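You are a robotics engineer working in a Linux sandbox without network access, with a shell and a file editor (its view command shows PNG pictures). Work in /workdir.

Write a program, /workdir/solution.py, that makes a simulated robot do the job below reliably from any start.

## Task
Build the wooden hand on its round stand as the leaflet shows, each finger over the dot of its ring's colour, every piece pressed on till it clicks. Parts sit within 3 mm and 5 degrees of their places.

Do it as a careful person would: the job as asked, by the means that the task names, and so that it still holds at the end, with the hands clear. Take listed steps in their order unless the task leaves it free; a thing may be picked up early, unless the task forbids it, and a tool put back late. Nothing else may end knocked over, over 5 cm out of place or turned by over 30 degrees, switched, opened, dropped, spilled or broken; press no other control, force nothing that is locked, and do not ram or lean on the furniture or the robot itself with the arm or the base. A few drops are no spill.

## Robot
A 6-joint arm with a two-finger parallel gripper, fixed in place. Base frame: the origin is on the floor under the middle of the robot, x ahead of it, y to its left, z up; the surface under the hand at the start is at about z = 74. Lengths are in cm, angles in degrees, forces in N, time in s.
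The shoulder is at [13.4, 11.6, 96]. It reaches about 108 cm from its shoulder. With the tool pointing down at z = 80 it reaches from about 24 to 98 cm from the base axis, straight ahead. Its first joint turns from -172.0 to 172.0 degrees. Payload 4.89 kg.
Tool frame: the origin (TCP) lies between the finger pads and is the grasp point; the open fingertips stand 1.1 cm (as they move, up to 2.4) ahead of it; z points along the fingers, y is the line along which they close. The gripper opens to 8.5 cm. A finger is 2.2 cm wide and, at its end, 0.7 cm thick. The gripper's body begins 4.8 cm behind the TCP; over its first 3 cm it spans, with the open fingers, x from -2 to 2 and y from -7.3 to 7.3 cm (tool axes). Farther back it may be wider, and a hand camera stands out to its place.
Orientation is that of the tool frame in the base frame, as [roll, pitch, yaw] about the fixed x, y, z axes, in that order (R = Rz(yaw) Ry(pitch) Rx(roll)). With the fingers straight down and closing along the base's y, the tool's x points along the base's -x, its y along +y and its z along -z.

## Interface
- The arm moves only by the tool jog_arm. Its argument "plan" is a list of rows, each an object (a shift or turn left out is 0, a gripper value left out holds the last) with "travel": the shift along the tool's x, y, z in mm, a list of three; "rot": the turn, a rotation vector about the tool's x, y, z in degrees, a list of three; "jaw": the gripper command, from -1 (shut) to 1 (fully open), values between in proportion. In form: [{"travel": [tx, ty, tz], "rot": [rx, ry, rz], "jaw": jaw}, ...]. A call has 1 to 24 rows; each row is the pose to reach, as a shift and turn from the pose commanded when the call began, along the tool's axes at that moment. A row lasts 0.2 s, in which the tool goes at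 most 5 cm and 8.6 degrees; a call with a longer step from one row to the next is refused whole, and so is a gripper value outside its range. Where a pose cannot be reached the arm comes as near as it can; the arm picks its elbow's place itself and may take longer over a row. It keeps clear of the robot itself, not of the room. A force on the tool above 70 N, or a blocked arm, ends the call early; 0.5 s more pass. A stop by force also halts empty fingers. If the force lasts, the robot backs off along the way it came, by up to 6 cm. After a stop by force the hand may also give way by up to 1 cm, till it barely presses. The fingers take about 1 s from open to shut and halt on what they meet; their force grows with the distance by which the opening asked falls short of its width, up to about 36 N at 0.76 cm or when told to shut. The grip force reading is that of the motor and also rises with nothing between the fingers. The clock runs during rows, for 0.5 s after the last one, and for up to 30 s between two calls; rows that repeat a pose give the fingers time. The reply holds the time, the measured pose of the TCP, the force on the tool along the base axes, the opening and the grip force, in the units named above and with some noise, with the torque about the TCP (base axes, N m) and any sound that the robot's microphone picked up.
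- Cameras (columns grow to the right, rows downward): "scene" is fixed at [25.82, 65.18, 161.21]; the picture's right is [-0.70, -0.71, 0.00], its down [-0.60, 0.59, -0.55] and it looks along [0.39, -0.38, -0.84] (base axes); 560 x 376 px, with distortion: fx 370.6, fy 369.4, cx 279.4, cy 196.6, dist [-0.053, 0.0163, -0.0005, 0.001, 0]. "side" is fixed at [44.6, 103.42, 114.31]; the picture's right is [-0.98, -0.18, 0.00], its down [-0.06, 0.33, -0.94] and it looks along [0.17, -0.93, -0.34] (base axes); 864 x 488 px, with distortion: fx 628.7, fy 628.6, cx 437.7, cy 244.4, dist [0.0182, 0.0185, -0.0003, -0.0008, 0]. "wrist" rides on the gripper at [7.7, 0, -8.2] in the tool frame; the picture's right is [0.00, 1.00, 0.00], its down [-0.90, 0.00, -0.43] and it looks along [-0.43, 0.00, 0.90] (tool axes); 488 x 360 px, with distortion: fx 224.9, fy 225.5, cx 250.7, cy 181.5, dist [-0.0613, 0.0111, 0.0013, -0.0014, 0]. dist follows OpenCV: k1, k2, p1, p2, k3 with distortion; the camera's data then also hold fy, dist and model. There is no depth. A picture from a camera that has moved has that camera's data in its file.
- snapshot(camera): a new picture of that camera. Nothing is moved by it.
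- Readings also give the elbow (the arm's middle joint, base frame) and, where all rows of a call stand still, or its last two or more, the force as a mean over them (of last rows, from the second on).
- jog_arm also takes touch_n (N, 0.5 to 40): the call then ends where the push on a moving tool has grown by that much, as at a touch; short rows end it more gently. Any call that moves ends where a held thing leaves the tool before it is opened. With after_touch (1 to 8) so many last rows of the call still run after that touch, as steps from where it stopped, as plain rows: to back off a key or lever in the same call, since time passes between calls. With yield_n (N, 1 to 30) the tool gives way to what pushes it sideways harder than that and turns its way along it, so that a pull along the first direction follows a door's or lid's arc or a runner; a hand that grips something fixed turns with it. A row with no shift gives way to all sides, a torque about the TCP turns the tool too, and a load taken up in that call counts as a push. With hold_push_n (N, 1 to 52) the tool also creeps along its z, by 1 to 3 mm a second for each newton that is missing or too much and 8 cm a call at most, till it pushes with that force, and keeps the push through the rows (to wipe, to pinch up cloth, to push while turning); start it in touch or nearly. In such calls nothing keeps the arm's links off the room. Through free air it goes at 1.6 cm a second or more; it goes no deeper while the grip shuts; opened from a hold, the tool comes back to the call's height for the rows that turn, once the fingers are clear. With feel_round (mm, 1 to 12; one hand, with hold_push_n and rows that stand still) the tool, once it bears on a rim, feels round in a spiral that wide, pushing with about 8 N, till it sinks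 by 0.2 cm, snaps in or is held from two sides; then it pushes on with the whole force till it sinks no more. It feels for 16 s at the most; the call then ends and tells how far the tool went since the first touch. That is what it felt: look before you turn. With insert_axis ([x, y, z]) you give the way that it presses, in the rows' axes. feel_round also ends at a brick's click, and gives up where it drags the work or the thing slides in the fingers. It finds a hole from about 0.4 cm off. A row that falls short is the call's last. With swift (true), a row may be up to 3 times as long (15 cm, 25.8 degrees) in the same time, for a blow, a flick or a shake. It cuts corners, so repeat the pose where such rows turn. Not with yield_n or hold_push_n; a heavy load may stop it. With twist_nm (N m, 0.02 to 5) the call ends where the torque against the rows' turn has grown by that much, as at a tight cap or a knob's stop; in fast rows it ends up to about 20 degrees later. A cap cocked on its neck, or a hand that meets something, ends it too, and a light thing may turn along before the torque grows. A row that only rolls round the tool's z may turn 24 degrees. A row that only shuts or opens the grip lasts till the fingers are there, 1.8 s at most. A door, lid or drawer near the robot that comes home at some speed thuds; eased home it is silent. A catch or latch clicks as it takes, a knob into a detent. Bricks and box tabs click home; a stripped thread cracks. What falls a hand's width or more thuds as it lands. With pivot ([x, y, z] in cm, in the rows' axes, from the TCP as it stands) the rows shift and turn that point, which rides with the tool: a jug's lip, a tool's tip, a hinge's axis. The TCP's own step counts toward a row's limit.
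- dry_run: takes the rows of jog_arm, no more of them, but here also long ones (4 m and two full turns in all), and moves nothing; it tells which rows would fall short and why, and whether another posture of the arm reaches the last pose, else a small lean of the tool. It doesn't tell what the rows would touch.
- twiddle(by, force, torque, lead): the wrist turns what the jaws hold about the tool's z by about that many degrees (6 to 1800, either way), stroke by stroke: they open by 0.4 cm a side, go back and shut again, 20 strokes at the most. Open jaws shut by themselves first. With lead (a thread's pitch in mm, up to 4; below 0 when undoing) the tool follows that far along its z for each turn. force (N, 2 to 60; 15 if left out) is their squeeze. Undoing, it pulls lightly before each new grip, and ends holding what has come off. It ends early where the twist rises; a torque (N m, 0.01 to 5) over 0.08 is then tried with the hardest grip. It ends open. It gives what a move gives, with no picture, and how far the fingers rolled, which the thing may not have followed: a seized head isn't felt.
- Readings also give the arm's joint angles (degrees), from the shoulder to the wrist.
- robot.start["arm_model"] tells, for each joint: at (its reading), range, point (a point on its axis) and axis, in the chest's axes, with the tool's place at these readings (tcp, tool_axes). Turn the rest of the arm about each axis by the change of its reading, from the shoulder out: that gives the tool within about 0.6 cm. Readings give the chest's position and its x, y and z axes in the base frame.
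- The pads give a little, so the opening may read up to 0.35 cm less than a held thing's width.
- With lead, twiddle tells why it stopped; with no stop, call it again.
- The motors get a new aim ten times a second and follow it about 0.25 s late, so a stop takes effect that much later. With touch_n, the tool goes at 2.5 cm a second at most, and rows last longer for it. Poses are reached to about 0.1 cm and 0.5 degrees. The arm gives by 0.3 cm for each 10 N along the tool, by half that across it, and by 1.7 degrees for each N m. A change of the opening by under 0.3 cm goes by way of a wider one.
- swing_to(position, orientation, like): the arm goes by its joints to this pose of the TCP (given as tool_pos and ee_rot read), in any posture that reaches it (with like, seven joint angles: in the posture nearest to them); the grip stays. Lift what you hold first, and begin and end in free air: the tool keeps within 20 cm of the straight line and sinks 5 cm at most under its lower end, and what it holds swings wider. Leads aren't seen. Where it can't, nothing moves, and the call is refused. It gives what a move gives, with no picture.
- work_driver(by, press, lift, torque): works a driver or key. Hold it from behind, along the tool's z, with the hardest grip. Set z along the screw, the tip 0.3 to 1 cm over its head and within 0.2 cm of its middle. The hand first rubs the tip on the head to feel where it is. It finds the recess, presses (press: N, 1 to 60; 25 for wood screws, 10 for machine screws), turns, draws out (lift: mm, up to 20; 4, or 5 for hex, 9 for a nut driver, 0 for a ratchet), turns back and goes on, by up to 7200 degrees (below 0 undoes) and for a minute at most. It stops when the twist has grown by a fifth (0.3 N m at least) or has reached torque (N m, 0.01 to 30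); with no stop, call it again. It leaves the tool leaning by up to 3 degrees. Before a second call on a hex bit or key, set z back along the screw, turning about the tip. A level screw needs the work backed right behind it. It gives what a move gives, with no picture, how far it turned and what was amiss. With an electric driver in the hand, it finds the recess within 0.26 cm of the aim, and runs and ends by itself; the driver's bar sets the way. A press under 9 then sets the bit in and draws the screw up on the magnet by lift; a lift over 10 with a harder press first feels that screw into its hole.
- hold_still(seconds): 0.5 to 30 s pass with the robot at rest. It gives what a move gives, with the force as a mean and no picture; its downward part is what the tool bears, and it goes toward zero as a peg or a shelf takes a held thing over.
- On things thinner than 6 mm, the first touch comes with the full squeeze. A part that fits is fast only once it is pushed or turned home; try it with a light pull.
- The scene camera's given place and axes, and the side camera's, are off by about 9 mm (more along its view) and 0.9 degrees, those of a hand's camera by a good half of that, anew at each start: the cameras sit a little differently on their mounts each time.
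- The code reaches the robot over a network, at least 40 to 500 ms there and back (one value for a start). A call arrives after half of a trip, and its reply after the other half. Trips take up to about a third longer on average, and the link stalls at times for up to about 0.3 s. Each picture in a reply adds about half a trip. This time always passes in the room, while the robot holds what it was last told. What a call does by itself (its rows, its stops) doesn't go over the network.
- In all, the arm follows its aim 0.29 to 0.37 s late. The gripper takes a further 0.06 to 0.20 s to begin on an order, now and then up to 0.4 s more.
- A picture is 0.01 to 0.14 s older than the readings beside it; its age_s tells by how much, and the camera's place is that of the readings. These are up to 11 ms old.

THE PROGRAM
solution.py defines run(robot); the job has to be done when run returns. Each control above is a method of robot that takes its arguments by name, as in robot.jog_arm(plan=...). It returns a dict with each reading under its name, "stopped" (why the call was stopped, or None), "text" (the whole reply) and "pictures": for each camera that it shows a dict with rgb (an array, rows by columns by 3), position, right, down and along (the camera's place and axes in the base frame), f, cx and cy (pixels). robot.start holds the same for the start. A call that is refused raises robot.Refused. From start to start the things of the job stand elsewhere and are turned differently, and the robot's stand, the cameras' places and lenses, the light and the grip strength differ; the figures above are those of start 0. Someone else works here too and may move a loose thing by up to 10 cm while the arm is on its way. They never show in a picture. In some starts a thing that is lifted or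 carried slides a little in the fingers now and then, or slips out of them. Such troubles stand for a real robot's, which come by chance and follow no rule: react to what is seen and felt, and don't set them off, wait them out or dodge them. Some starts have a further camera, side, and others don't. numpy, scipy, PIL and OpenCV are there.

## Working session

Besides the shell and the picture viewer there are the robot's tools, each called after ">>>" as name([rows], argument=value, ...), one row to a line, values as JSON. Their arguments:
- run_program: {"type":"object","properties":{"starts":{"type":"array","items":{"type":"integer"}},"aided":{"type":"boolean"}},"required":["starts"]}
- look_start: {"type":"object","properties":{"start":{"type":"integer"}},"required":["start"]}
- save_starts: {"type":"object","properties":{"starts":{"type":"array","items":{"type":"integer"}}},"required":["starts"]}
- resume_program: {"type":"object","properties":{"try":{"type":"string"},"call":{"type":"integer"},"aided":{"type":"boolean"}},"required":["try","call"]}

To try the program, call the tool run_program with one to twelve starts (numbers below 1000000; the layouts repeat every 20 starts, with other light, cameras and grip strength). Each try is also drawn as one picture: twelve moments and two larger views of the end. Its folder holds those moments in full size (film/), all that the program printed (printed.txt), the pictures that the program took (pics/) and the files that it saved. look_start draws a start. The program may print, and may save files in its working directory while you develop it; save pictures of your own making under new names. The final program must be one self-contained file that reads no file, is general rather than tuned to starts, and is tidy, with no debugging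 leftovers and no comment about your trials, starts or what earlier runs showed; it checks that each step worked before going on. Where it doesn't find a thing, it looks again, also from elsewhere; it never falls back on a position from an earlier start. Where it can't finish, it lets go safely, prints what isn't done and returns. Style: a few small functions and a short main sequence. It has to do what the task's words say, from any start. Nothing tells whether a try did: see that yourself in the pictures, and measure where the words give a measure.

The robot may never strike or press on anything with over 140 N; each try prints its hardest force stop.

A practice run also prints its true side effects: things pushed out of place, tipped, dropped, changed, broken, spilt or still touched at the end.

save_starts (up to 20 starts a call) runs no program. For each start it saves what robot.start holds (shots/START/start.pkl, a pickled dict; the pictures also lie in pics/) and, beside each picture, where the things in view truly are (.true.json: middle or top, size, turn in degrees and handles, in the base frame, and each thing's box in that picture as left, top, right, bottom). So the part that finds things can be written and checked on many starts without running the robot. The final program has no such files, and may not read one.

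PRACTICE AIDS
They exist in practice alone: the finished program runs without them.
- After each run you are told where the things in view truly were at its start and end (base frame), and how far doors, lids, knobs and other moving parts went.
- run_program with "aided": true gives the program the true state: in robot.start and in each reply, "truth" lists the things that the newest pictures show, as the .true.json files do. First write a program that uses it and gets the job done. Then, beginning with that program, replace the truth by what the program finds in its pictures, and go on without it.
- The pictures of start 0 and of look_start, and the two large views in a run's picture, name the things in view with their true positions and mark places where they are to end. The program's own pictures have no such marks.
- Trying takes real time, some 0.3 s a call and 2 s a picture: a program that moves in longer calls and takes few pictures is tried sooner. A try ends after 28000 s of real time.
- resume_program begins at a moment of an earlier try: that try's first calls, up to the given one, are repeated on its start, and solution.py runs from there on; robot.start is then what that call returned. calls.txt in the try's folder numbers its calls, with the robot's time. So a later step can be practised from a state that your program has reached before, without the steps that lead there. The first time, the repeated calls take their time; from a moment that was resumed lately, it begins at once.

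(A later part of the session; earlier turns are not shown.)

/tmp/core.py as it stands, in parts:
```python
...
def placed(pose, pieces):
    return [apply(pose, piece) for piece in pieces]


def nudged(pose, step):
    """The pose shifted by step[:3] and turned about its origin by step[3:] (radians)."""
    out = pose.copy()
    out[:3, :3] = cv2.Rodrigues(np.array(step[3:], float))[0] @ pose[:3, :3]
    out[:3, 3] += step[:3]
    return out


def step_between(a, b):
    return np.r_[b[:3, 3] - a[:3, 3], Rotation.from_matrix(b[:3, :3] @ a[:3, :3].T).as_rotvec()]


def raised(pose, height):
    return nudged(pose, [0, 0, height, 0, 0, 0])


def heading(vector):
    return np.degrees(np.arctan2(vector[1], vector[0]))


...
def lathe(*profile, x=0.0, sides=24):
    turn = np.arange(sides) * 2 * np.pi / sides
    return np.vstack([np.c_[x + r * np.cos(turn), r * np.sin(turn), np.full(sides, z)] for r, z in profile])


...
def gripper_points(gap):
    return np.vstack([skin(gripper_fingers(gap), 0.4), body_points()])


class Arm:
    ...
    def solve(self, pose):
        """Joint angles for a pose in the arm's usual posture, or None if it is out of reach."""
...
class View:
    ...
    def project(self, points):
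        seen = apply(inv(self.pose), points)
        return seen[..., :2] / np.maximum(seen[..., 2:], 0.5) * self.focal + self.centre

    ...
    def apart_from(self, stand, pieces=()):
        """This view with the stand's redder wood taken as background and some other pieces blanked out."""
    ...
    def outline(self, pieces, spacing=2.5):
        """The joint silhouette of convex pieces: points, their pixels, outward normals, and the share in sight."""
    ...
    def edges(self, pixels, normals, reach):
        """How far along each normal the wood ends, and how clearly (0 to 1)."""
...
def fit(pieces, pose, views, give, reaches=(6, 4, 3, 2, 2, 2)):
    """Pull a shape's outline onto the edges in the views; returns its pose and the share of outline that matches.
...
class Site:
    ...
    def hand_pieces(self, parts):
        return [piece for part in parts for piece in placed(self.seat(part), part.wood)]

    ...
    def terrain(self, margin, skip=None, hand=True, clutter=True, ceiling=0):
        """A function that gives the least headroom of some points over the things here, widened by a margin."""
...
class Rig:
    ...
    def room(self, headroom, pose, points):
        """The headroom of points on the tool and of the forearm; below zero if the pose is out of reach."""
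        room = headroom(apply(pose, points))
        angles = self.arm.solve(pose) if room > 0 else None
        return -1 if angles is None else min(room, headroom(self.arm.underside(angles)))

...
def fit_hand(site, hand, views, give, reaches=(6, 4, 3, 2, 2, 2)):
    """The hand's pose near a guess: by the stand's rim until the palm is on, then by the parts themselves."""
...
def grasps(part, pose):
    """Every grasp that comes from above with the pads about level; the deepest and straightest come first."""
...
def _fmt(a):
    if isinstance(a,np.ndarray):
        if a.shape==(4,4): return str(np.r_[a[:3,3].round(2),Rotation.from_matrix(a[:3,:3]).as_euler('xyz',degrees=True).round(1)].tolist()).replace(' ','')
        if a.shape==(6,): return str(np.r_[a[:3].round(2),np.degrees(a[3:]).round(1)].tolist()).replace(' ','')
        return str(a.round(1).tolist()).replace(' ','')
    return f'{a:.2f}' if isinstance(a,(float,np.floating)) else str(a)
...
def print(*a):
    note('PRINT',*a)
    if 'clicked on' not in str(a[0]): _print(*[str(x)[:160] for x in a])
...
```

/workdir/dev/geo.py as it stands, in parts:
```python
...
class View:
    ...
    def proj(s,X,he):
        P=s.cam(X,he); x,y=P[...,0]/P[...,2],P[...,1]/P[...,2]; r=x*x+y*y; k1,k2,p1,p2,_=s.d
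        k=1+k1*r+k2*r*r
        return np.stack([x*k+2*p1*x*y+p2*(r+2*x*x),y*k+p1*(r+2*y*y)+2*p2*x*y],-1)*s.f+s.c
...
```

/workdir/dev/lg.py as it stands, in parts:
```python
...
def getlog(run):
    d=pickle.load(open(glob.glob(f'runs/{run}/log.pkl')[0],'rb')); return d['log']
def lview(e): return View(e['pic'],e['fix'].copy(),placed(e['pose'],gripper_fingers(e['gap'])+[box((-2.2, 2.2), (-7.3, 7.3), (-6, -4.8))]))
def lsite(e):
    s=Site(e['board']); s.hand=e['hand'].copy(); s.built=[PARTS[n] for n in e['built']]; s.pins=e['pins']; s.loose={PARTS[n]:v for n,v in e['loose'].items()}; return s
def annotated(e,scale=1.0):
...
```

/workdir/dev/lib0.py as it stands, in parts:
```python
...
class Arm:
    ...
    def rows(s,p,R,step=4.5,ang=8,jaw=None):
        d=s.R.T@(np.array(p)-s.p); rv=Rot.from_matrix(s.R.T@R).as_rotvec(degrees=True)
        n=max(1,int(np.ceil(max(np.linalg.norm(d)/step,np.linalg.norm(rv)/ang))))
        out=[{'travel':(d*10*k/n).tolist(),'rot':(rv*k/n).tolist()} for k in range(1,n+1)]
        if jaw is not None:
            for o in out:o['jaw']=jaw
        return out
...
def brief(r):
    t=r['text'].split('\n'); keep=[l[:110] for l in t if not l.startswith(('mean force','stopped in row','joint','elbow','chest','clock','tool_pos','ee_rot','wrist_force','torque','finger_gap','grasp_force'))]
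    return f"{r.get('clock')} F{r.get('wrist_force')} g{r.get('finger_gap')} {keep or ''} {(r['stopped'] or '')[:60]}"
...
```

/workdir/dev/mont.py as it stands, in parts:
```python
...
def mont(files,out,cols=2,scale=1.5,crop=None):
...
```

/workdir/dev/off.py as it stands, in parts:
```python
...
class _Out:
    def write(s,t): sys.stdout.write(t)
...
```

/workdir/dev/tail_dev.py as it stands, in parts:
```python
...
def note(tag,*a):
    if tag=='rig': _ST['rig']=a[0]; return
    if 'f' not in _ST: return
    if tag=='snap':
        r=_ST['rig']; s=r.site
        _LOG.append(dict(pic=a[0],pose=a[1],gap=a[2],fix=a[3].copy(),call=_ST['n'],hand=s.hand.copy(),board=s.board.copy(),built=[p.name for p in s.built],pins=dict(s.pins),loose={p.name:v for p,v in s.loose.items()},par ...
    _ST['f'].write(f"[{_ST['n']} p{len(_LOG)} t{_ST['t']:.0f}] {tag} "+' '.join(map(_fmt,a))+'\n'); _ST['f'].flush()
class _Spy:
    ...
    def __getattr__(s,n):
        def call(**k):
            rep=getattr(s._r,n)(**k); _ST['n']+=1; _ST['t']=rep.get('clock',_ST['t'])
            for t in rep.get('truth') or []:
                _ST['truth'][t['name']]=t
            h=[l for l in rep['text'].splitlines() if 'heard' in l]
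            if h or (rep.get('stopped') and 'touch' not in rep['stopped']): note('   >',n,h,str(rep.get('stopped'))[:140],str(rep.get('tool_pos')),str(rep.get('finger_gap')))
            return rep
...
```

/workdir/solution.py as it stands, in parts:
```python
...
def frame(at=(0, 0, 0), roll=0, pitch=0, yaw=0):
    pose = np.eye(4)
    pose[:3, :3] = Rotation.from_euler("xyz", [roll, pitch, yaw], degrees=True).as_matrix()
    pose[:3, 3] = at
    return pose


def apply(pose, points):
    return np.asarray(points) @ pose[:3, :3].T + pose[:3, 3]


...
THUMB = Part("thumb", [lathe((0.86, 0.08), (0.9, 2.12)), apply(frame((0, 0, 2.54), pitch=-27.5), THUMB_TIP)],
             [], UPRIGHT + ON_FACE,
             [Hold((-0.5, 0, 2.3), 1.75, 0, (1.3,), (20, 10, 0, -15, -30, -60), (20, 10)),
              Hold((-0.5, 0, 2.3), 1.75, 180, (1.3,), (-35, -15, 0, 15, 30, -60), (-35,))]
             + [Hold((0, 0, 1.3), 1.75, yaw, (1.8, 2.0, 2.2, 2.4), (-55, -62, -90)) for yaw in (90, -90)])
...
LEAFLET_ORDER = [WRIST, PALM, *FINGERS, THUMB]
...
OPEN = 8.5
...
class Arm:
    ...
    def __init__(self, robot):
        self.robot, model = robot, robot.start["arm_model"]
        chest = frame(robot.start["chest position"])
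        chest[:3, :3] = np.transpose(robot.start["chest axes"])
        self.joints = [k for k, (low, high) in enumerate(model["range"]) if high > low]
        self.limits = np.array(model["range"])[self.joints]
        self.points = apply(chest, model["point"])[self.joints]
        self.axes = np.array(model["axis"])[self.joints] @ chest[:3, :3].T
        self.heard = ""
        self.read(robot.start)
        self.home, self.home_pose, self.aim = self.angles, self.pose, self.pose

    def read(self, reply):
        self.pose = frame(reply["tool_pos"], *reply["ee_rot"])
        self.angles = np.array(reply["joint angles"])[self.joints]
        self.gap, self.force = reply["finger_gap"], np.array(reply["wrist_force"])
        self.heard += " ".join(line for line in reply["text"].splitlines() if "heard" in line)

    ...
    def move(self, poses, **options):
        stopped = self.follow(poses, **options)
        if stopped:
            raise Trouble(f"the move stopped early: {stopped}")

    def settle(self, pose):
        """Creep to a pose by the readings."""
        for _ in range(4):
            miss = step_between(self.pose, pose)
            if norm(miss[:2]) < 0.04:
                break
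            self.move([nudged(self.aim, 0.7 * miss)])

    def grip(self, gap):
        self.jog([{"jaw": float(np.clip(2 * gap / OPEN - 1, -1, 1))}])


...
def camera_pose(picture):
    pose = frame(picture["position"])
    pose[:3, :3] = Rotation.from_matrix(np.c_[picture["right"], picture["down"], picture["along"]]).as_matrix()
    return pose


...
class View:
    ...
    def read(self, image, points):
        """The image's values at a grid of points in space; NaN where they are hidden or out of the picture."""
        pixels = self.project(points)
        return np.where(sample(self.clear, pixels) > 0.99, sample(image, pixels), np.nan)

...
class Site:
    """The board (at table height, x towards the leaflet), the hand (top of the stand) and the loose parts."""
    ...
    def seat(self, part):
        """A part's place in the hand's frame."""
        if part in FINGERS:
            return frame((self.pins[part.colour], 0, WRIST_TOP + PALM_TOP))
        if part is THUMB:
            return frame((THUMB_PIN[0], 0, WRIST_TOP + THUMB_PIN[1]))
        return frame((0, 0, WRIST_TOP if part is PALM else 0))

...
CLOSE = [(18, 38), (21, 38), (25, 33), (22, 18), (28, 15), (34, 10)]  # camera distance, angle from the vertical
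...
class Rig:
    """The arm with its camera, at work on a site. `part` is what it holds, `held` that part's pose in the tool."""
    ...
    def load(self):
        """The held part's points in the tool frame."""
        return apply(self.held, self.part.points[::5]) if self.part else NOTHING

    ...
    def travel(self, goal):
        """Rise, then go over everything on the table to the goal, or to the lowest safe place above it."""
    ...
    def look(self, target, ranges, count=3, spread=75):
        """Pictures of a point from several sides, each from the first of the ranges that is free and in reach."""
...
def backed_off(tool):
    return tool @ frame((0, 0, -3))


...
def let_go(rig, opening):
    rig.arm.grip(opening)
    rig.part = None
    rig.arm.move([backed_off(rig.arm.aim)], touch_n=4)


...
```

```bash
cd /workdir; cat > dev/t_th.py <<'EOF'
from lg import *
for run in sys.argv[1:]:
    L=getlog(run); print('==',run)
    for k,e in list(enumerate(L,1))[-10:]:
        t=e['truth'].get('wooden thumb'); est=e['pose']@e['held'] if e['part']=='thumb' else e['loose'].get('thumb')
        print(k,e['part'],'true',t['centre'],t['yaw'],t.get('size'),'est',None if est is None else core._fmt(est))
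print(t)
EOF
python3 dev/t_th.py 013_start19 013_start15 012_start2
```

```text
== 013_start19
107 None true [45.0, 37.5, 77.4] 26.0 [2.7, 1.8, 5.3] est [45.28,37.7,74.9,0.9,0.5,25.2]
108 None true [45.0, 37.5, 77.4] 26.0 [2.7, 1.8, 5.3] est [45.28,37.7,74.9,0.9,0.5,25.2]
109 None true [45.0, 37.5, 77.4] 26.0 [2.7, 1.8, 5.3] est [45.28,37.7,74.9,0.9,0.5,25.2]
110 None true [45.0, 37.5, 77.4] 26.0 [2.7, 1.8, 5.3] est [45.28,37.7,74.9,0.9,0.5,25.2]
111 None true [45.0, 37.5, 77.4] 26.0 [2.7, 1.8, 5.3] est [45.4,37.64,74.88,1.1,-0.5,23.7]
112 thumb true [45.2, 37.6, 88.2] 26.0 [2.7, 1.8, 5.3] est [45.63,37.87,85.61,1.1,-0.5,23.8]
113 thumb true [55.1, 36.9, 100.2] -89.0 [2.7, 1.8, 5.3] est [55.1,36.45,97.62,0.1,0.1,-91.5]
114 None true [55.1, 37.1, 86.4] -80.0 [2.7, 1.8, 5.3] est None
115 None true [55.1, 37.1, 86.4] -80.0 [2.7, 1.8, 5.3] est None
116 None true [55.1, 37.1, 86.4] -80.0 [2.7, 1.8, 5.3] est None
== 013_start15
98 None true [45.2, 50.7, 76.6] -9.0 [2.7, 1.8, 5.3] est [45.7,50.7,73.88,0.8,-0.5,-10.0]
99 None true [45.2, 50.7, 76.6] -9.0 [2.7, 1.8, 5.3] est [45.7,50.7,73.88,0.8,-0.5,-10.0]
100 None true [45.2, 50.7, 76.6] -9.0 [2.7, 1.8, 5.3] est [45.7,50.7,73.88,0.8,-0.5,-10.0]
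101 None true [45.2, 50.7, 76.6] -9.0 [2.7, 1.8, 5.3] est [45.7,50.7,73.88,0.8,-0.5,-10.0]
102 None true [45.2, 50.7, 76.6] -9.0 [2.7, 1.8, 5.3] est [45.63,50.57,74.03,0.3,-0.1,-9.8]
103 thumb true [45.2, 50.8, 88.2] -8.0 [2.7, 1.8, 5.3] est [45.57,50.78,85.53,0.3,-0.2,-9.9]
104 thumb true [70.0, 41.7, 100.1] -84.0 [2.7, 1.8, 5.3] est [70.03,41.25,97.49,0.2,0.1,-89.3]
105 None true [69.9, 42.1, 86.4] -83.0 [2.7, 1.8, 5.3] est None
106 None true [69.9, 42.1, 86.4] -83.0 [2.7, 1.8, 5.3] est None
107 None true [69.9, 42.1, 86.4] -83.0 [2.7, 1.8, 5.3] est None
== 012_start2
69 None true [73.6, 35.0, 77.4] 176.0 [2.7, 1.8, 5.3] est [73.22,34.85,74.77,3.1,1.0,171.5]
70 None true [73.6, 35.0, 77.4] 176.0 [2.7, 1.8, 5.3] est [73.22,34.85,74.77,3.1,1.0,171.5]
71 None true [73.6, 35.0, 77.4] 176.0 [2.7, 1.8, 5.3] est [73.22,34.85,74.77,3.1,1.0,171.5]
72 None true [73.6, 35.0, 77.4] 176.0 [2.7, 1.8, 5.3] est [73.22,34.85,74.77,3.1,1.0,171.5]
73 None true [73.6, 35.0, 77.4] 176.0 [2.7, 1.8, 5.3] est [73.22,34.95,74.84,1.5,0.8,172.6]
74 thumb true [73.7, 35.0, 88.2] 172.0 [2.7, 1.8, 5.3] est [73.26,35.02,85.59,1.3,0.8,172.4]
75 thumb true [65.1, 42.1, 100.0] -90.0 [2.7, 1.8, 5.3] est [65.07,41.62,97.43,-0.1,-0.1,-89.9]
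76 None true [65.0, 42.1, 86.4] -91.0 [2.7, 1.8, 5.3] est None
77 None true [65.0, 42.1, 86.4] -91.0 [2.7, 1.8, 5.3] est None
78 None true [65.0, 42.1, 86.4] -91.0 [2.7, 1.8, 5.3] est None
{'name': 'wooden thumb', 'centre': [65.0, 42.1, 86.4], 'size': [2.7, 1.8, 5.3], 'yaw': -91.0, 'tilt': 0, 'foot_top_z': [83.7, 89.0]}
```

```bash
cd /workdir; python3 dev/t_th.py 013_start4 013_start10 013_start37 013_start0 013_start5| awk '/==/ || NR%11>=6 && NR%11<=9'; sed -n '350,372p' runs/013_start19/calls.txt | cut -c1-200; head -3 runs/013_start19/calls.txt | cut -c1-200
```

```text
== 013_start4
79 None true [44.0, 55.5, 76.6] 44.0 [2.7, 1.8, 5.3] est [44.35,55.88,74.09,0.8,-0.5,40.8]
80 thumb true [43.8, 55.5, 88.2] 45.0 [2.7, 1.8, 5.3] est [44.23,55.91,85.64,0.8,-0.7,40.7]
81 thumb true [60.0, 37.2, 100.1] -86.0 [2.7, 1.8, 5.3] est [60.03,36.65,97.55,0.2,-0.1,-90.0]
82 None true [60.0, 37.1, 86.4] -86.0 [2.7, 1.8, 5.3] est None
== 013_start10
79 None true [53.8, 37.4, 76.6] 30.0 [2.7, 1.8, 5.3] est [54.2,37.63,74.03,-1.2,-0.4,33.8]
80 thumb true [53.9, 37.5, 88.3] 30.0 [2.7, 1.8, 5.3] est [54.22,37.69,85.67,-1.1,-0.4,33.5]
81 thumb true [69.9, 36.9, 100.1] -93.0 [2.7, 1.8, 5.3] est [69.93,36.53,97.5,0.0,-0.4,-89.9]
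82 None true [69.9, 37.0, 86.4] -94.0 [2.7, 1.8, 5.3] est None
== 013_start37
144 None true [39.1, 48.4, 76.6] 174.0 [2.7, 1.8, 5.3] est [38.62,48.43,74.03,0.7,-0.2,170.7]
145 thumb true [39.2, 48.5, 88.3] 174.0 [2.7, 1.8, 5.3] est [38.74,48.56,85.67,0.6,-0.2,170.4]
146 thumb true [54.9, 42.0, 100.2] -86.0 [2.7, 1.8, 5.3] est [54.92,41.49,97.56,0.1,0.0,-89.5]
147 None true [54.9, 42.0, 86.4] -86.0 [2.7, 1.8, 5.3] est None
== 013_start0
73 None true [81.0, 30.9, 77.4] -96.0 [2.7, 1.8, 5.3] est [80.91,30.41,74.82,0.1,-0.4,-96.2]
74 thumb true [80.9, 31.1, 88.2] -96.0 [2.7, 1.8, 5.3] est [80.81,30.58,85.55,0.0,-0.7,-96.3]
75 thumb true [65.1, 37.0, 100.2] -89.0 [2.7, 1.8, 5.3] est [65.1,36.5,97.55,0.0,-0.1,-89.6]
76 None true [64.9, 37.1, 86.4] -90.0 [2.7, 1.8, 5.3] est None
== 013_start5
79 None true [39.0, 43.5, 76.6] 56.0 [2.7, 1.8, 5.3] est [39.21,43.86,74.04,0.1,-0.3,54.9]
80 thumb true [38.9, 43.4, 88.4] 56.0 [2.7, 1.8, 5.3] est [39.16,43.8,85.8,0.1,-0.3,55.0]
81 thumb true [55.0, 37.1, 100.1] -89.0 [2.7, 1.8, 5.3] est [54.97,36.65,97.49,0.2,-0.0,-90.6]
82 None true [55.0, 37.1, 86.4] -89.0 [2.7, 1.8, 5.3] est None
350 885.8 s jog_arm
351 885.9 s snapshot
352 890.0 s jog_arm
353 890.1 s snapshot
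354 893.0 s jog_arm
355 894.7 s jog_arm
356 898.1 s jog_arm
357 898.2 s snapshot
358 903.2 s jog_arm
359 904.7 s jog_arm
360 906.7 s jog_arm
361 906.8 s snapshot
362 908.7 s jog_arm
363 913.7 s jog_arm
364 913.8 s snapshot
365 919.8 s jog_arm
366 921.5 s jog_arm
367 923.1 s jog_arm
368 924.7 s jog_arm
369 927.1 s jog_arm
370 930.1 s jog_arm
371 931.5 s jog_arm
372 934.1 s jog_arm
1 0.1 s snapshot
2 4.4 s jog_arm
3 4.5 s snapshot
```

```bash
cd /workdir; F='grep -vE "above|settled|seen [bgrp]|force on the tool chang"'; echo 37; awk '/wrist: clicked/{exit} /chose/{p=1} p' runs/013_start37/notes.txt | eval $F| sed 's/stopped in row//; s/; the commanded pose.*//' | grep -v "seen th" | cut -c1-140; echo 15;  awk '/wrist: clicked/{exit} /chose/{p=1} p' runs/013_start15/notes.txt | eval $F| sed 's/stopped in row//; s/; the commanded pose.*//' | grep -v "seen th"| cut -c1-140; echo 19; awk '/palm: clicked/{exit} /chose palm/{p=1} p' runs/013_start19/notes.txt | grep -v "seen [bgrt]" | sed 's/stopped in row//; s/; the commanded pose.*//' | cut -c1-200; echo 33; awk '/chose thumb/{p=1} p' runs/013_start33/notes.txt | head -14 | cut -c1-160
```

```text
37
[38 p18 t99] chose wrist seat (0, 0, 1.8) 0 0 1.00 [67.07,52.07,77.65,-180.0,-0.1,-148.8]
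[41 p19 t109] hover 0.99
[43 p19 t116] gripped 4.34 [0.5,-1.1,-0.4] [-0.03,-0.08,-0.12,0.1,-0.1,0.0]
[45 p20 t118] in hand 0.87 [-0.01,-0.01,-0.02,-0.1,0.2,0.0] [67.08,52.03,85.57,-0.1,0.5,31.2]
[47 p20 t122]    > jog_arm ['heard: thud']  7: the held thing left the tool
[47 p20 t122] PRINT wrist: the move stopped early:  7: the held thing left the tool
[63 p27 t160] surveyed hand 0.97 [54.98,36.48,76.65,0.0,-0.0,-89.6]
[63 p27 t160] seen wrist 0.96 [67.08,51.33,74.85,-0.1,0.1,1.8]
[69 p30 t182] seen wrist 0.95 [67.06,51.33,74.85,-0.1,0.1,-0.9]
[69 p30 t182] chose wrist seat (0, 0, 1.8) 0 0 1.00 [67.07,51.33,77.65,-180.0,-0.2,-144.6]
[72 p31 t191] hover 0.98
[74 p31 t198] gripped 4.48 [0.3,-0.6,0.0] [0.05,-0.02,-0.18,0.1,-0.0,0.2]
[75 p31 t200]    > jog_arm []  6: the held thing left the tool
[75 p31 t200] PRINT wrist: the move stopped early:  6: the held thing left the tool
[91 p38 t238] surveyed hand 0.96 [54.97,36.47,76.64,0.0,-0.0,-89.6]
[91 p38 t238] seen wrist 0.93 [68.87,48.17,77.26,152.8,80.9,88.3]
[97 p41 t261] seen wrist 0.92 [68.84,48.14,77.28,151.2,79.7,87.2]
[97 p41 t261] chose wrist upright (0, 0, 1.8) 0 -60 0.25 [69.76,45.43,78.27,-161.1,37.8,-54.1]
[101 p42 t277] hover 0.88
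[103 p42 t284] gripped 4.35 [-1.3,-0.7,0.0] [-0.04,-0.15,0.08,0.1,0.0,-0.1]
[105 p43 t286] in hand 0.86 [-0.01,-0.03,0.05,0.8,0.3,0.4] [68.69,48.05,88.07,-123.9,-72.1,-120.6]
[110 p44 t297] in hand 0.93 [-0.03,-0.12,0.07,0.5,1.1,0.3] [38.92,48.28,85.68,0.3,-1.0,131.5]
[113 p44 t306] put down [-0.1,0.6,0.5] [0.04,0.04,0.09,0.0,-0.1,-0.1]
[124 p47 t328] seen wrist 0.95 [39.04,48.46,74.03,0.1,-0.0,134.7]
[124 p47 t328] chose wrist seat (0, 0, 1.8) 0 0 1.00 [39.05,48.46,76.83,180.0,-0.1,-127.2]
[127 p48 t338] hover 0.98
[129 p48 t345] gripped 4.51 [-0.6,-0.1,0.2] [0.16,-0.16,-0.11,-0.2,-0.0,0.2]
[131 p49 t347] in hand 0.84 [0.0,0.02,0.03,-0.4,0.0,-0.0] [39.19,48.43,85.88,-0.3,0.4,53.0]
[134 p50 t352] track 0.98 [0.0,-0.0,0.0,-0.0,-0.0,-0.0]
[137 p50 t360] touched  [1.6,0.0,-0.2] [-0.09,-0.02,1.19,0.1,0.4,0.1]
[138 p50 t363]    > jog_arm ['heard: snap']  10: it sank and bears again, or is held from two sides
[138 p50 t363] felt heard: snap [0.5,-0.8,1.4] [-0.0,0.02,0.04,-0.2,0.2,0.1]  10: it sank and bears again, or is held from two sides
[148 p53 t380] inspected wrist 0.96 0.76 [-0.02,-0.01,0.02,-0.1,0.2,0.2] [54.93,36.44,76.65,0.0,-0.0,-89.6]
15
[39 p18 t123] chose wrist seat (0, 0, 1.8) 0 0 1.00 [54.74,52.03,76.84,179.4,0.6,-67.0]
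[43 p19 t138] hover 0.88
[45 p19 t147] gripped 4.48 [-1.0,0.2,0.2] [0.17,0.1,-0.09,-0.0,-0.1,-0.0]
[46 p19 t149]    > jog_arm []  6: the held thing left the tool
[46 p19 t149] PRINT wrist: the move stopped early:  6: the held thing left the tool
[62 p26 t195] surveyed hand 0.95 [69.93,36.46,76.65,0.0,-0.0,-89.8]
[62 p26 t195] seen wrist 0.87 [55.74,52.37,74.06,0.2,0.5,-0.3]
[68 p29 t222] seen wrist 0.82 [55.71,52.36,74.04,0.5,0.5,0.1]
[68 p29 t222] chose wrist seat (0, 0, 1.8) 0 0 1.00 [55.74,52.34,76.84,179.7,0.6,-70.5]
[72 p30 t237] hover 0.00
[72 p30 t237] PRINT wrist: the wrist is no longer where it was
[79 p33 t252] seen wrist 0.83 [50.43,44.43,74.02,0.1,0.0,-3.7]
[85 p36 t269] seen wrist 0.85 [50.41,44.41,74.04,-0.2,0.2,0.5]
[85 p36 t269] chose wrist seat (0, 0, 1.8) 0 0 1.00 [50.42,44.42,76.84,-180.0,-0.3,-142.8]
[88 p37 t281] hover 0.89
[90 p37 t290] gripped 4.48 [-0.9,-0.2,-0.4] [-0.11,-0.02,-0.06,0.1,0.1,0.0]
[91 p37 t292]    > jog_arm []  6: the held thing left the tool
[91 p37 t292] PRINT wrist: the move stopped early:  6: the held thing left the tool
[107 p44 t338] surveyed hand 0.93 [69.93,36.48,76.65,0.0,-0.0,-89.8]
[107 p44 t338] seen wrist 0.83 [48.91,47.4,74.08,-0.5,0.5,-0.7]
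[113 p47 t367] seen wrist 0.80 [48.89,47.39,74.03,0.2,-0.0,1.2]
[113 p47 t367] chose wrist seat (0, 0, 1.8) 0 0 1.00 [48.89,47.38,76.83,179.8,0.0,173.9]
[117 p48 t378] hover 0.95
[119 p48 t387] gripped 4.39 [0.5,0.0,0.1] [0.21,0.04,0.0,-0.1,0.0,0.1]
[121 p49 t389] in hand 0.60 [0.0,-0.01,-0.02,0.1,0.2,-0.0] [48.7,47.41,85.78,0.2,0.2,-6.0]
[124 p50 t395] track 0.96 [0.01,-0.01,0.0,-0.0,-0.0,0.0]
[130 p50 t411] touched  [0.5,-0.2,-0.8] [-0.01,0.01,0.39,-0.1,-0.0,-0.1]
[131 p50 t413]    > jog_arm ['heard: snap']  7: it sank and bears again, or is held from two sides
[131 p50 t413] felt heard: snap [-0.4,-1.6,0.3] [0.01,-0.0,-0.06,-0.0,0.1,-0.5]  7: it sank and bears again, or is held from two sides
[141 p53 t435] inspected wrist 0.95 0.76 [0.01,-0.01,0.01,-0.2,0.1,0.2] [69.89,36.45,76.65,0.0,-0.0,-89.8]
19
[68 p27 t172] chose palm seat (2, 0, 4.6) 0 -15 1.00 [69.75,28.89,81.23,180.0,-15.2,-145.8]
[72 p28 t185] hover 0.92
[74 p28 t190] gripped 2.41 [-0.3,0.9,-0.4] [0.07,-0.06,-0.07,0.1,0.2,-0.0]
[76 p29 t192] in hand 0.92 [0.02,-0.02,0.09,0.7,0.2,-0.0] [67.78,27.33,85.76,0.9,-0.0,34.1]
[78 p30 t198] track 0.89 [0.0,0.0,-0.0,0.0,-0.0,0.0]
[79 p30 t200] above [-0.1,0.07,2.6,-0.1,0.2,0.2]
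[80 p30 t202] settled [-0.02,0.0,2.78,0.2,-0.1,-0.3]
[81 p30 t204]    > jog_arm []  9: the force on the tool changed by as much as was asked
[81 p30 t204] touched  [0.3,0.3,0.3] [0.05,-0.05,1.22,0.3,-0.1,-0.3]
[82 p30 t214]    > jog_arm []  10: it sank and bears again, or is held from two sides
[82 p30 t214] felt  [-0.8,0.8,1.4] [0.1,-0.42,-0.21,2.7,0.8,0.8]  10: it sank and bears again, or is held from two sides
[83 p30 t222]    > jog_arm []  10: it sank and bears again, or is held from two sides
[83 p30 t222] felt  [1.8,-0.3,1.3] [-0.09,-0.23,-0.3,2.0,-1.2,1.7]  10: it sank and bears again, or is held from two sides
[83 p30 t222] PRINT palm: the palm did not click
[85 p31 t224] in hand 0.83 [0.01,0.13,0.38,3.7,0.8,-0.0] [54.92,31.47,85.99,0.3,5.8,-88.3]
[88 p32 t231] in hand 0.73 [0.01,-0.08,-0.57,-0.2,0.4,0.4] [39.61,19.69,85.13,0.2,0.7,26.7]
[91 p32 t242]    > jog_arm []  16: the force on the tool changed by as much as was asked
[91 p32 t242] put down [0.5,-0.1,0.2] [-0.02,-0.0,-0.41,0.0,-0.0,0.4]
[108 p39 t282] surveyed hand 0.93 [55.07,31.42,76.66,0.0,-0.0,-90.0]
[108 p39 t282] seen palm 0.79 [39.62,19.78,73.95,0.3,0.2,26.1]
[115 p42 t308] seen palm 0.77 [39.64,19.78,74.02,0.5,-0.0,26.4]
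[115 p42 t308] chose palm seat (0, 0, 4.6) 0 0 1.00 [39.66,19.74,79.42,179.5,0.0,-153.6]
[118 p43 t318] hover 0.72
[120 p43 t325] gripped 2.41 [-0.4,0.1,0.0] [0.03,0.03,0.08,-0.0,-0.2,-0.2]
[122 p44 t327] in hand 0.68 [0.03,-0.03,-0.57,-0.0,0.0,1.4] [39.67,19.72,85.1,0.4,0.0,27.6]
[125 p45 t334] track 0.91 [-0.0,-0.01,0.0,-0.0,0.0,-0.0]
[126 p45 t336] above [-0.09,0.18,2.75,0.0,0.2,-0.1]
[130 p45 t343] settled [-0.01,-0.07,2.87,0.1,-0.2,0.1]
[131 p45 t345]    > jog_arm []  9: the force on the tool changed by as much as was asked
[131 p45 t345] touched  [-0.2,0.1,1.2] [0.12,-0.02,1.37,0.1,-0.1,0.1]
[132 p45 t351]    > jog_arm ['heard: snap']  10: it sank and bears again, or is held from two sides
[132 p45 t351] felt heard: snap [0.3,-1.1,0.7] [-0.06,0.05,0.03,0.5,0.7,0.1]  10: it sank and bears again, or is held from two sides
[142 p48 t370] inspected palm 0.83 0.84 [0.02,0.02,-0.04,0.2,-0.1,-0.0] [55.06,31.42,76.64,0.0,-0.0,-91.3]
[142 p48 t370] dots {'red': -2.85, 'black': -0.95, 'green': 0.95, 'blue': 2.85} 0.84
33
[226 p72 t512] chose thumb seat (-0.5, 0, 2.3) 0 20 1.00 [73.49,65.71,78.38,-170.6,20.3,-152.0]
[230 p73 t519] hover 0.96
[232 p73 t526] gripped 1.79 [0.7,-0.5,0.8] [-0.18,0.01,0.03,0.1,-0.0,0.1]
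[233 p73 t528]    > jog_arm [] stopped in row 6: the held thing left the tool; the commanded pose is now the measured one [73.61, 65.88, 89.5] 0.0
[233 p73 t528] PRINT thumb: the move stopped early: stopped in row 6: the held thing left the tool; the commanded pose is now the measured one
[249 p80 t569] surveyed hand 0.83 [64.96,36.47,76.66,0.0,0.0,-89.1]
[249 p80 t569] seen thumb 0.79 [74.35,65.39,75.99,91.2,-3.2,-43.8]
[255 p83 t596] seen thumb 0.66 [74.38,65.37,76.0,91.8,-7.1,-43.6]
[255 p83 t596] PRINT thumb: the gripper does not fit round the thumb
[261 p86 t608] seen thumb 0.68 [74.38,65.36,75.96,90.5,-10.8,-43.7]
[261 p86 t608] PRINT thumb: the gripper does not fit round the thumb
[267 p89 t620] seen thumb 0.69 [74.38,65.34,75.94,89.3,-14.9,-43.7]
[267 p89 t620] PRINT thumb: the gripper does not fit round the thumb
[273 p92 t632] seen thumb 0.71 [74.4,65.33,75.91,87.9,-20.3,-43.8]
```

```bash
cd /workdir; cat > dev/mkresume.py <<'EOF'
"""mkresume.py RUN PIC [body.py]: dev solution that starts with the state logged at picture PIC."""
import sys,pickle,glob,numpy as np
run,k=sys.argv[1],int(sys.argv[2]); body=open(sys.argv[3]).read() if len(sys.argv)>3 else 'def body(rig):\n    build_hand(rig)\n'
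d=pickle.load(open(f'/workdir/runs/{run}/log.pkl','rb')); e=d['log'][k-1]; e0=d['log'][0]
def lit(o):
    if isinstance(o,np.ndarray): return f'np.array({o.tolist()})'
    if isinstance(o,dict): return '{'+','.join(f'{a!r}:{lit(b)}' for a,b in o.items())+'}'
    return repr(o)
st={a:d['start'][a] for a in ('arm_model','chest position','chest axes','tool_pos','ee_rot','joint angles','finger_gap','wrist_force')}; st['text']=''
state={a:e[a] for a in ('fix','hand','board','built','pins','loose','part','held')}
pic={a:np.array(e0['pic'][a]) for a in ('position','right','down','along')}
src=''.join(open(f).read() for f in sorted(glob.glob('/workdir/src/[a-y]_*.py')))+open('/workdir/dev/tail_dev.py').read()
src+=f'''
{body}
def _run(robot):
    now=robot.start; st={lit(st)}; S={lit(state)}; P={{p.name:p for p in LEAFLET_ORDER}}
    st['pictures']={{'wrist':{lit(pic)}}}; robot.start=st; rig=Rig(robot); note('rig',rig)
    rig.mount=inv({lit(e0['pose'])})@camera_pose(st['pictures']['wrist'])
    rig.arm.read(now); rig.arm.aim=rig.arm.pose; rig.fix[:]=S['fix']
    s=rig.site=Site(S['board']); s.hand=S['hand']; s.built=[P[n] for n in S['built']]; s.pins=S['pins']; s.loose={{P[n]:v for n,v in S['loose'].items()}}
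    if S['part']: rig.part,rig.held=P[S['part']],S['held']
    body(rig)
'''
open('/workdir/solution.py','w').write(src); print('resume at call',e['call'])
EOF
cat > /tmp/x1.py <<'EOF'
def tr(n):
    t=_ST['truth'].get(n); return None if t is None else (t['centre'],t['yaw'],t['tilt'])
def show(rig):
    views=rig.look(apply(rig.site.hand@rig.site.seat(THUMB),THUMB.middle),CLOSE,1)
    _print('thumb',tr('wooden thumb'),'palm',tr('wooden palm'),'wrist',tr('wooden wrist'),'stand',tr('round hand stand'))
def body(rig):
    site,arm=rig.site,rig.arm
    show(rig)
    for turn in (-10,10,-4):
        pose=site.hand@site.seat(THUMB)
        tool=pose@frame((-0.5,0,2.3),0,160,0)@frame((0,0,-1.3))
        arm.grip(3.8); rig.travel(backed_off(tool)); arm.move([backed_off(tool),tool],touch_n=4); arm.settle(tool); arm.grip(0)
        g=arm.aim
        for k in (1,2):
            arm.move([pose@frame(yaw=turn*k/2)@inv(pose)@g],stride=0.2)
            r=rig.robot.hold_still(seconds=0.5); _print(turn*k/2,r['wrist_force'],r['torque'],r['finger_gap'],arm.heard)
        let_go(rig,3.8); rig.travel(arm.aim); arm.grip(OPEN)
        show(rig)
EOF
python3 dev/mkresume.py 013_start19 116 /tmp/x1.py
```

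```text
resume at call 380
```

>>> resume_program(try="013_start19", call=380, aided=true)

```text
start 19: the program ran to its end; ended at 1113 s after 58 calls; force stops 0; side effects: none; picture: runs/014_start19/film.png
truly, at the start (base frame, cm): wooden wrist middle [37.5, 30.0, 76.9], turned 78.0 degrees; wooden palm middle [66.8, 27.0, 78.9], turned 34.0 degrees; black-ringed finger middle [51.5, 46.5, 78.5], turned -90.0 degrees; green-ringed finger middle [51.5, 17.5, 78.2], turned -90.0 degrees; red-ringed finger middle [58.0, 10.5, 78.1], turned -90.0 degrees; blue-ringed finger middle [66.9, 53.1, 77.4], turned -9.0 degrees; wooden thumb middle [45.0, 37.5, 77.4], turned 26.0 degrees; round hand stand middle [55.0, 31.5, 76.3], turned -90.0 degrees; wooden hand drawing board middle [60.0, 31.5, 74.9], turned -90.0 degrees; wooden hand leaflet middle [86.5, 30.5, 87.3], turned -90.0 degrees
truly, at the end (base frame, cm): wooden wrist middle [55.1, 31.0, 79.6], turned 43.0 degrees; wooden palm middle [55.2, 32.2, 85.4], turned -93.0 degrees; black-ringed finger middle [55.2, 32.0, 92.3], turned 133.0 degrees; green-ringed finger middle [56.3, 23.7, 76.5], turned -174.0 degrees; red-ringed finger middle [52.3, 39.8, 75.6], turned -161.0 degrees; blue-ringed finger middle [66.9, 52.7, 77.4], turned -8.0 degrees; wooden thumb middle [45.1, 37.1, 77.4], turned 26.0 degrees; round hand stand middle [55.1, 31.0, 76.3], turned -91.0 degrees; wooden hand drawing board middle [60.1, 31.1, 74.9], turned -90.0 degrees; wooden hand leaflet middle [86.5, 30.5, 87.3], turned -90.0 degrees
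thumb ([45.1, 37.1, 77.4], 26.0, 0) palm ([55.2, 32.2, 85.4], -93.0, 0) wrist ([55.1, 31.0, 79.6], 43.0, 0) stand ([55.1, 31.0, 76.3], -91.0, 0)
-5.0 [0.2, -0.1, 0.4] [0.02, 0.02, -0.01] 0.02 
-10.0 [-0.8, 0.2, -0.7] [0.03, -0.03, 0.01] 0.02 
thumb ([45.1, 37.1, 77.4], 26.0, 0) palm ([55.2, 32.2, 85.4], -93.0, 0) wrist ([55.1, 31.0, 79.6], 43.0, 0) stand ([55.1, 31.0, 76.3], -91.0, 0)
5.0 [-0.2, -0.5, 0.1] [0.0, 0.02, 0.03] 0.0 
10.0 [-1.2, 0.2, -0.1] [0.02, -0.03, -0.01] 0.0 
thumb ([45.1, 37.1, 77.4], 26.0, 0) palm ([55.2, 32.2, 85.4], -93.0, 0) wrist ([55.1, 31.0, 79.6], 43.0, 0) stand ([55.1, 31.0, 76.3], -91.0, 0)
-2.0 [-0.1, -0.7, -0.5] [-0.01, -0.04, 0.01] 0.01 
-4.0 [-0.4, 0.1, 0.3] [0.04, 0.06, -0.02] 0.01 
thumb ([45.1, 37.1, 77.4], 26.0, 0) palm ([55.2, 32.2, 85.4], -93.0, 0) wrist ([55.1, 31.0, 79.6], 43.0, 0) stand ([55.1, 31.0, 76.3], -91.0, 0)
built 7 cpu 1
```

```bash
cd /workdir; cat > dev/t_yaw.py <<'EOF'
from lg import *
# thumb yaw: free tilt vs level, loose and seated
for run in sorted(glob.glob('runs/01[23]_*')):
    run=run[5:]; L=getlog(run); out=run[4:]+': '
    ks=[k for k,e in enumerate(L) if e['part']=='thumb']
    k=[a for a in ks if a-1 not in ks][-1]   # first in-hand picture of the last pick
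    e=L[k-1]; s=lsite(e); T=s.loose[THUMB]; t=e['truth']['wooden thumb']
    vs=[lview(x).apart_from(s.hand,placed(s.hand,s.hand_pieces(s.built))) for x in L[k-4:k-1]]
    out+=f"loose est {(heading(T[:3,0])-t['yaw']+180)%360-180:5.1f}"
    for extra in ([],[lview(e).apart_from(s.hand)]):
        P,m=fit(THUMB.wood,frame(T[:3,3],yaw=heading(T[:3,0])),vs+extra,[.3,.3,.2,.1,.1,20],(3,2,2,2))
        out+=f" level {(heading(P[:3,0])-t['yaw']+180)%360-180:5.1f} ({m:.2f})"
    e=L[-1]; s=lsite(e); t=e['truth']['wooden thumb']
    if THUMB in s.built:
        vs=[lview(x) for x in L[-3:]]; hand,_=fit_hand(s,s.hand,vs,0.5); others=placed(hand,s.hand_pieces(s.built[:-1]))
        out+=f" | seated true {t['yaw']} tilt {t['tilt']}"
        for oth in (others,()):
            P,m=fit(THUMB.wood,hand@s.seat(THUMB),[v.apart_from(hand,oth) for v in vs],[.2,.2,.2,.1,.1,20],(5,4,3,2,2,2,2))
            out+=f" est {heading(P[:3,0]):.1f} ({m:.2f})"
    print(out)
EOF
python3 dev/t_yaw.py
```

```text
start2: loose est  -3.4 level   0.4 (0.83) level   0.2 (0.85) | seated true -91.0 tilt 0 est -93.0 (0.93) est -92.9 (0.56)
start3: loose est   1.3 level  -1.7 (0.96) level  -1.1 (0.95) | seated true -92.0 tilt 0 est -91.1 (0.93) est -92.3 (0.63)
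start0: loose est  -0.2 level   0.1 (0.93) level   0.1 (0.93) | seated true -90.0 tilt 0 est -90.5 (0.94) est -91.0 (0.66)
start1: loose est   1.3 level   0.2 (0.93) level   0.7 (0.90) | seated true -91.0 tilt 0 est -93.1 (0.93) est -92.4 (0.61)
start10: loose est   3.8 level  -0.5 (0.90) level   0.4 (0.88) | seated true -94.0 tilt 0 est -95.6 (0.92) est -96.3 (0.65)
start13: loose est   0.1 level   0.5 (0.95) level   0.6 (0.95) | seated true -91.0 tilt 0 est -94.0 (0.96) est -92.7 (0.59)
start14: loose est   0.2 level  -0.5 (0.91) level  -0.2 (0.92) | seated true -91.0 tilt 0 est -93.3 (0.91) est -93.3 (0.59)
start15: loose est  -0.8 level   0.2 (0.83) level   0.6 (0.84) | seated true -83.0 tilt 0 est -85.8 (0.93) est -85.4 (0.65)
start19: loose est  -2.3 level   0.9 (0.88) level   0.7 (0.89) | seated true -80.0 tilt 0 est -81.6 (0.93) est -81.5 (0.58)
start27: loose est   1.5 level  -0.3 (0.91) level   0.0 (0.89) | seated true -91.0 tilt 0 est -94.3 (0.95) est -95.4 (0.67)Traceback (most recent call last):
  File "/workdir/dev/t_yaw.py", line 6, in <module>
    k=[a for a in ks if a-1 not in ks][-1]   # first in-hand picture of the last pick
      ~~~~~~~~~~~~~~~~~~~~~~~~~~~~~~~~^^^^
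IndexError: list index out of range
```

```bash
cd /workdir; cat > dev/t_thm.py <<'EOF'
from lg import *
sets=[]
for run in sorted(glob.glob('runs/01[23]_*')):
    run=run[5:]; L=getlog(run); ks=[k for k,e in enumerate(L) if e['part']=='thumb']
    if not ks: continue
    k=[a for a in ks if a-1 not in ks][-1]; e=L[k-1]; s=lsite(e); T=s.loose[THUMB]; t=e['truth']['wooden thumb']
    sets.append(([lview(x).apart_from(s.hand,placed(s.hand,s.hand_pieces(s.built))) for x in L[k-4:k]],frame(T[:3,3],yaw=t['yaw']),0))
    e=L[-1]; s=lsite(e); t=e['truth']['wooden thumb']
    vs=[lview(x) for x in L[-3:]]; hand,_=fit_hand(s,s.hand,vs,0.5); others=placed(hand,s.hand_pieces(s.built[:-1]))
    sets.append(([v.apart_from(hand,others) for v in vs],frame((hand@s.seat(THUMB))[:3,3],yaw=t['yaw']),1))
def model(p):
    tip=lathe((p[0],0.3),(p[1],1.93+p[2]),(0.7+p[3],2.53+p[2]),(0.4+p[4],2.97+p[2]),(0.05,3.13+p[2]))
    return [lathe((p[5],0.08),(p[6],p[7])),apply(frame((0,0,p[8]),pitch=-p[9]),tip)]
p=np.array([.82,.81,0,0,0,.86,.9,2.12,2.54,27.5]); sc=np.array([.02]*9+[.5])
for it in range(4):
    M=model(p); A=[];b=[];errs=[[],[]]
    for vs,T,kind in sets:
        P,m=fit(M,T,vs,[.2,.2,.2,.1,.1,20],(4,3,2,2,2)); errs[kind].append(np.degrees(step_between(T,P)[5]))
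        P,m=fit(M,T,vs,[.2,.2,.2,.1,.1,.1],(4,3,2,2,2)); rows=[];off=[];w=[]
        for v in vs:
            pts,px,n,_=v.outline(placed(P,M))
            if not len(pts): continue
            o,c=v.edges(px,n,2)
            def sd(Mx,Px):   # signed distance of outline pixels to silhouette
                ds=[]
                for piece in placed(Px,Mx):
                    h=cv2.convexHull(v.project(piece).astype(np.float32)); ds.append([cv2.pointPolygonTest(h,(float(a),float(b_)),True) for a,b_ in px])
                return np.max(ds,0)
            d0=sd(M,P); J=[(sd(model(p+np.eye(10)[i]*sc[i]),P)-d0) for i in range(10)]+[(sd(M,nudged(P,np.eye(6)[i]*.02))-d0) for i in range(3)]
            rows.append(np.array(J).T); off.append(o); w.append(c/(1+(o/.7)**2))
        J=np.vstack(rows); o=np.concatenate(off); w=np.sqrt(np.concatenate(w)); J*=w[:,None]; o*=w
        Q=J[:,10:]; proj=lambda X:X-Q@np.linalg.lstsq(Q,X,rcond=None)[0]
        A.append(proj(J[:,:10])); b.append(proj(o))
    print('loose',np.mean(errs[0]).round(2),np.std(errs[0]).round(2),'seated',np.mean(errs[1]).round(2),np.std(errs[1]).round(2),p.round(3))
    A=np.vstack(A); b=np.concatenate(b); p=p+sc*np.linalg.solve(A.T@A+np.eye(10)*.3,A.T@b)
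EOF
python3 dev/t_thm.py
```

```text
loose 0.04 0.51 seated -1.84 1.07 [ 0.82  0.81  0.    0.    0.    0.86  0.9   2.12  2.54 27.5 ]
loose 0.1 0.47 seated -1.64 1.03 [ 8.1800e-01  8.1000e-01 -1.2000e-02  1.0000e-02  2.0000e-02  8.5300e-01
  9.0200e-01  2.1150e+00  2.5150e+00  2.7583e+01]
loose 0.08 0.53 seated -1.69 1.01 [ 8.1800e-01  8.1100e-01 -2.7000e-02  1.7000e-02  4.1000e-02  8.5200e-01
  9.0300e-01  2.1150e+00  2.5060e+00  2.7548e+01]
loose 0.08 0.46 seated -1.62 0.92 [ 8.1900e-01  8.1100e-01 -4.0000e-02  2.3000e-02  6.6000e-02  8.5200e-01
  9.0300e-01  2.1190e+00  2.4970e+00  2.7502e+01]
```

```bash
cd /workdir; cat dev/t_plan.py | head -30; cat >> dev/lg.py <<'EOF'
def lrig(run,k):
    d=pickle.load(open(f'runs/{run}/log.pkl','rb')); e=d['log'][k-1]
    class R: pass
    r=R(); r.start=dict(d['start']); r.start['pictures']={'wrist':d['log'][0]['pic']}
    rig=Rig(r); rig.mount=inv(d['log'][0]['pose'])@camera_pose(d['log'][0]['pic']); rig.site=lsite(e); rig.fix[:]=e['fix']; rig.arm.pose=rig.arm.aim=e['pose']; rig.arm.gap=e['gap']
    return rig,d['log']
EOF
cat > /tmp/d.py <<'EOF'
import sys; sys.path.insert(0,'/workdir/dev')
from lg import *
rig,L=lrig('013_start33',84); s=rig.site; T=s.loose[THUMB]; print(core._fmt(T),core._fmt(s.board))
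hr=s.terrain(0.25,THUMB)
for g in grasps(THUMB,T):
    gp=np.vstack([gripper_points(2.7),gripper_points(1.8)])
    print(g.hold.yaw,g.tilt,core._fmt(g.tool),round(hr(apply(g.tool,gp)),2),rig.arm.solve(g.tool) is not None,rig.arm.solve(raised(g.tool,12)) is not None,round(rig.room(hr,g.tool,gp),2))
mont([annotated(L[k]) for k in (83,84,85)],'v/a.png',3,1)
EOF
python3 /tmp/d.py | head -40
```

```text
from off import *
import json
class R: pass
def rig_for(s):
    r=R(); r.start=pickle.load(open(f'shots/{s}/start.pkl','rb')); rig=Rig(r); tr={}
    for f in glob.glob(f'shots/{s}/pics/*.true.json'):
        for t in json.load(open(f))['things']: tr[t['name']]=t
    S=np.array(tr['black-ringed finger']['centre'][:2])+(3.5,-15)
    site=rig.site=Site(frame((S[0]+5,S[1],74))); site.hand[:2,3]=S; site.pins=dict(zip(('red','black','green','blue'),FINGER_PINS))
    for n,p in NAMES.items():
        if n in tr and tr[n]['tilt']<20: site.loose[p]=true_pose(tr[n])
    return rig
if __name__=='__main__':
  for s in range(20):
    rig=rig_for(s); site=rig.site; out=f'{s}:'; t=time.time()
    for p in LEAFLET_ORDER:
        if p in site.loose:
            try:
                g,T,final=choose(rig,p,site.loose[p]); out+=f" {p.name[:3]}:{'S' if final else 'MOVE'} h{p.holds.index(g.hold)} t{g.tilt} d{apply(g.held,g.hold.contact)[2]:.1f} o{g.opening-g.hold.width:.1f} |"
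            except Trouble as e: out+=f' {p.name[:3]}:FAIL |'
            del site.loose[p]
        site.built.append(p)
    print(out.replace(' h0 t0','').replace(' o2.0',''),round(time.time()-t))
[74.38,65.37,76.0,91.8,-7.1,-43.6] [70.0,36.5,74.11,0.0,0.0,0.0]
90 -55 [72.61,63.77,77.39,-171.2,36.4,-128.4] -0.3 True True -1
90 -62 [72.73,63.91,77.51,-171.9,29.5,-129.6] -0.23 True True -1
90 -55 [72.52,63.69,77.55,-171.2,36.4,-128.4] -0.14 True True -1
90 -90 [73.29,64.54,77.74,-172.9,1.7,-133.4] 0.21 False False -1
90 -62 [72.64,63.85,77.68,-171.9,29.5,-129.6] -0.05 True True -1
90 -55 [72.42,63.62,77.71,-171.2,36.4,-128.4] 0.02 True True -10.31
90 -90 [73.26,64.55,77.94,-172.9,1.7,-133.4] 0.41 False False -1
90 -62 [72.56,63.79,77.85,-171.9,29.5,-129.6] 0.12 True True -7.27
90 -55 [72.32,63.55,77.87,-171.2,36.4,-128.4] 0.18 True True -10.15
90 -90 [73.24,64.56,78.14,-172.9,1.7,-133.4] 0.61 False False -1
90 -62 [72.48,63.74,78.02,-171.9,29.5,-129.6] 0.29 True True -6.06
90 -90 [73.22,64.57,78.34,-172.9,1.7,-133.4] 0.81 False False -1
90 -55 [72.85,63.56,77.4,178.8,36.4,-128.4] -0.11 True True -1
90 -55 [72.78,63.47,77.57,178.8,36.4,-128.4] 0.05 True True -11.04
90 -62 [72.97,63.7,77.52,178.1,29.5,-129.6] -0.05 True True -1
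90 -55 [72.71,63.37,77.73,178.8,36.4,-128.4] 0.21 True True -10.87
90 -62 [72.91,63.62,77.7,178.1,29.5,-129.6] 0.12 True True -8.16
90 -90 [73.51,64.32,77.75,177.1,1.7,-133.4] 0.34 False False -1
90 -55 [72.4,63.99,77.33,-161.2,36.4,-128.4] -0.57 True True -1
90 -55 [72.64,63.27,77.89,178.8,36.4,-128.4] 0.37 True True -10.71
90 -62 [72.85,63.54,77.87,178.1,29.5,-129.6] 0.29 True True -7.99
90 -90 [73.52,64.31,77.95,177.1,1.7,-133.4] 0.54 False False -1
90 -55 [72.28,63.94,77.48,-161.2,36.4,-128.4] -0.42 True True -1
90 -62 [72.52,64.13,77.45,-161.9,29.5,-129.6] -0.52 True True -1
90 -62 [72.79,63.46,78.04,178.1,29.5,-129.6] 0.47 True True -7.98
90 -90 [73.52,64.3,78.15,177.1,1.7,-133.4] 0.74 False False -1
90 -55 [72.16,63.89,77.63,-161.2,36.4,-128.4] -0.26 True True -1
90 -62 [72.41,64.1,77.61,-161.9,29.5,-129.6] -0.35 True True -1
90 -90 [73.06,64.75,77.68,-162.9,1.7,-133.4] -0.13 False False -1
90 -90 [73.52,64.29,78.35,177.1,1.7,-133.4] 0.94 False False -1
90 -55 [72.04,63.84,77.78,-161.2,36.4,-128.4] -0.11 True True -1
90 -62 [72.3,64.07,77.78,-161.9,29.5,-129.6] -0.19 True True -1
90 -90 [73.02,64.78,77.87,-162.9,1.7,-133.4] 0.06 False False -1
90 -62 [72.19,64.03,77.94,-161.9,29.5,-129.6] -0.02 True True -1
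90 -90 [72.97,64.82,78.06,-162.9,1.7,-133.4] 0.26 False False -1
90 -90 [72.92,64.86,78.25,-162.9,1.7,-133.4] 0.45 False False -1
```

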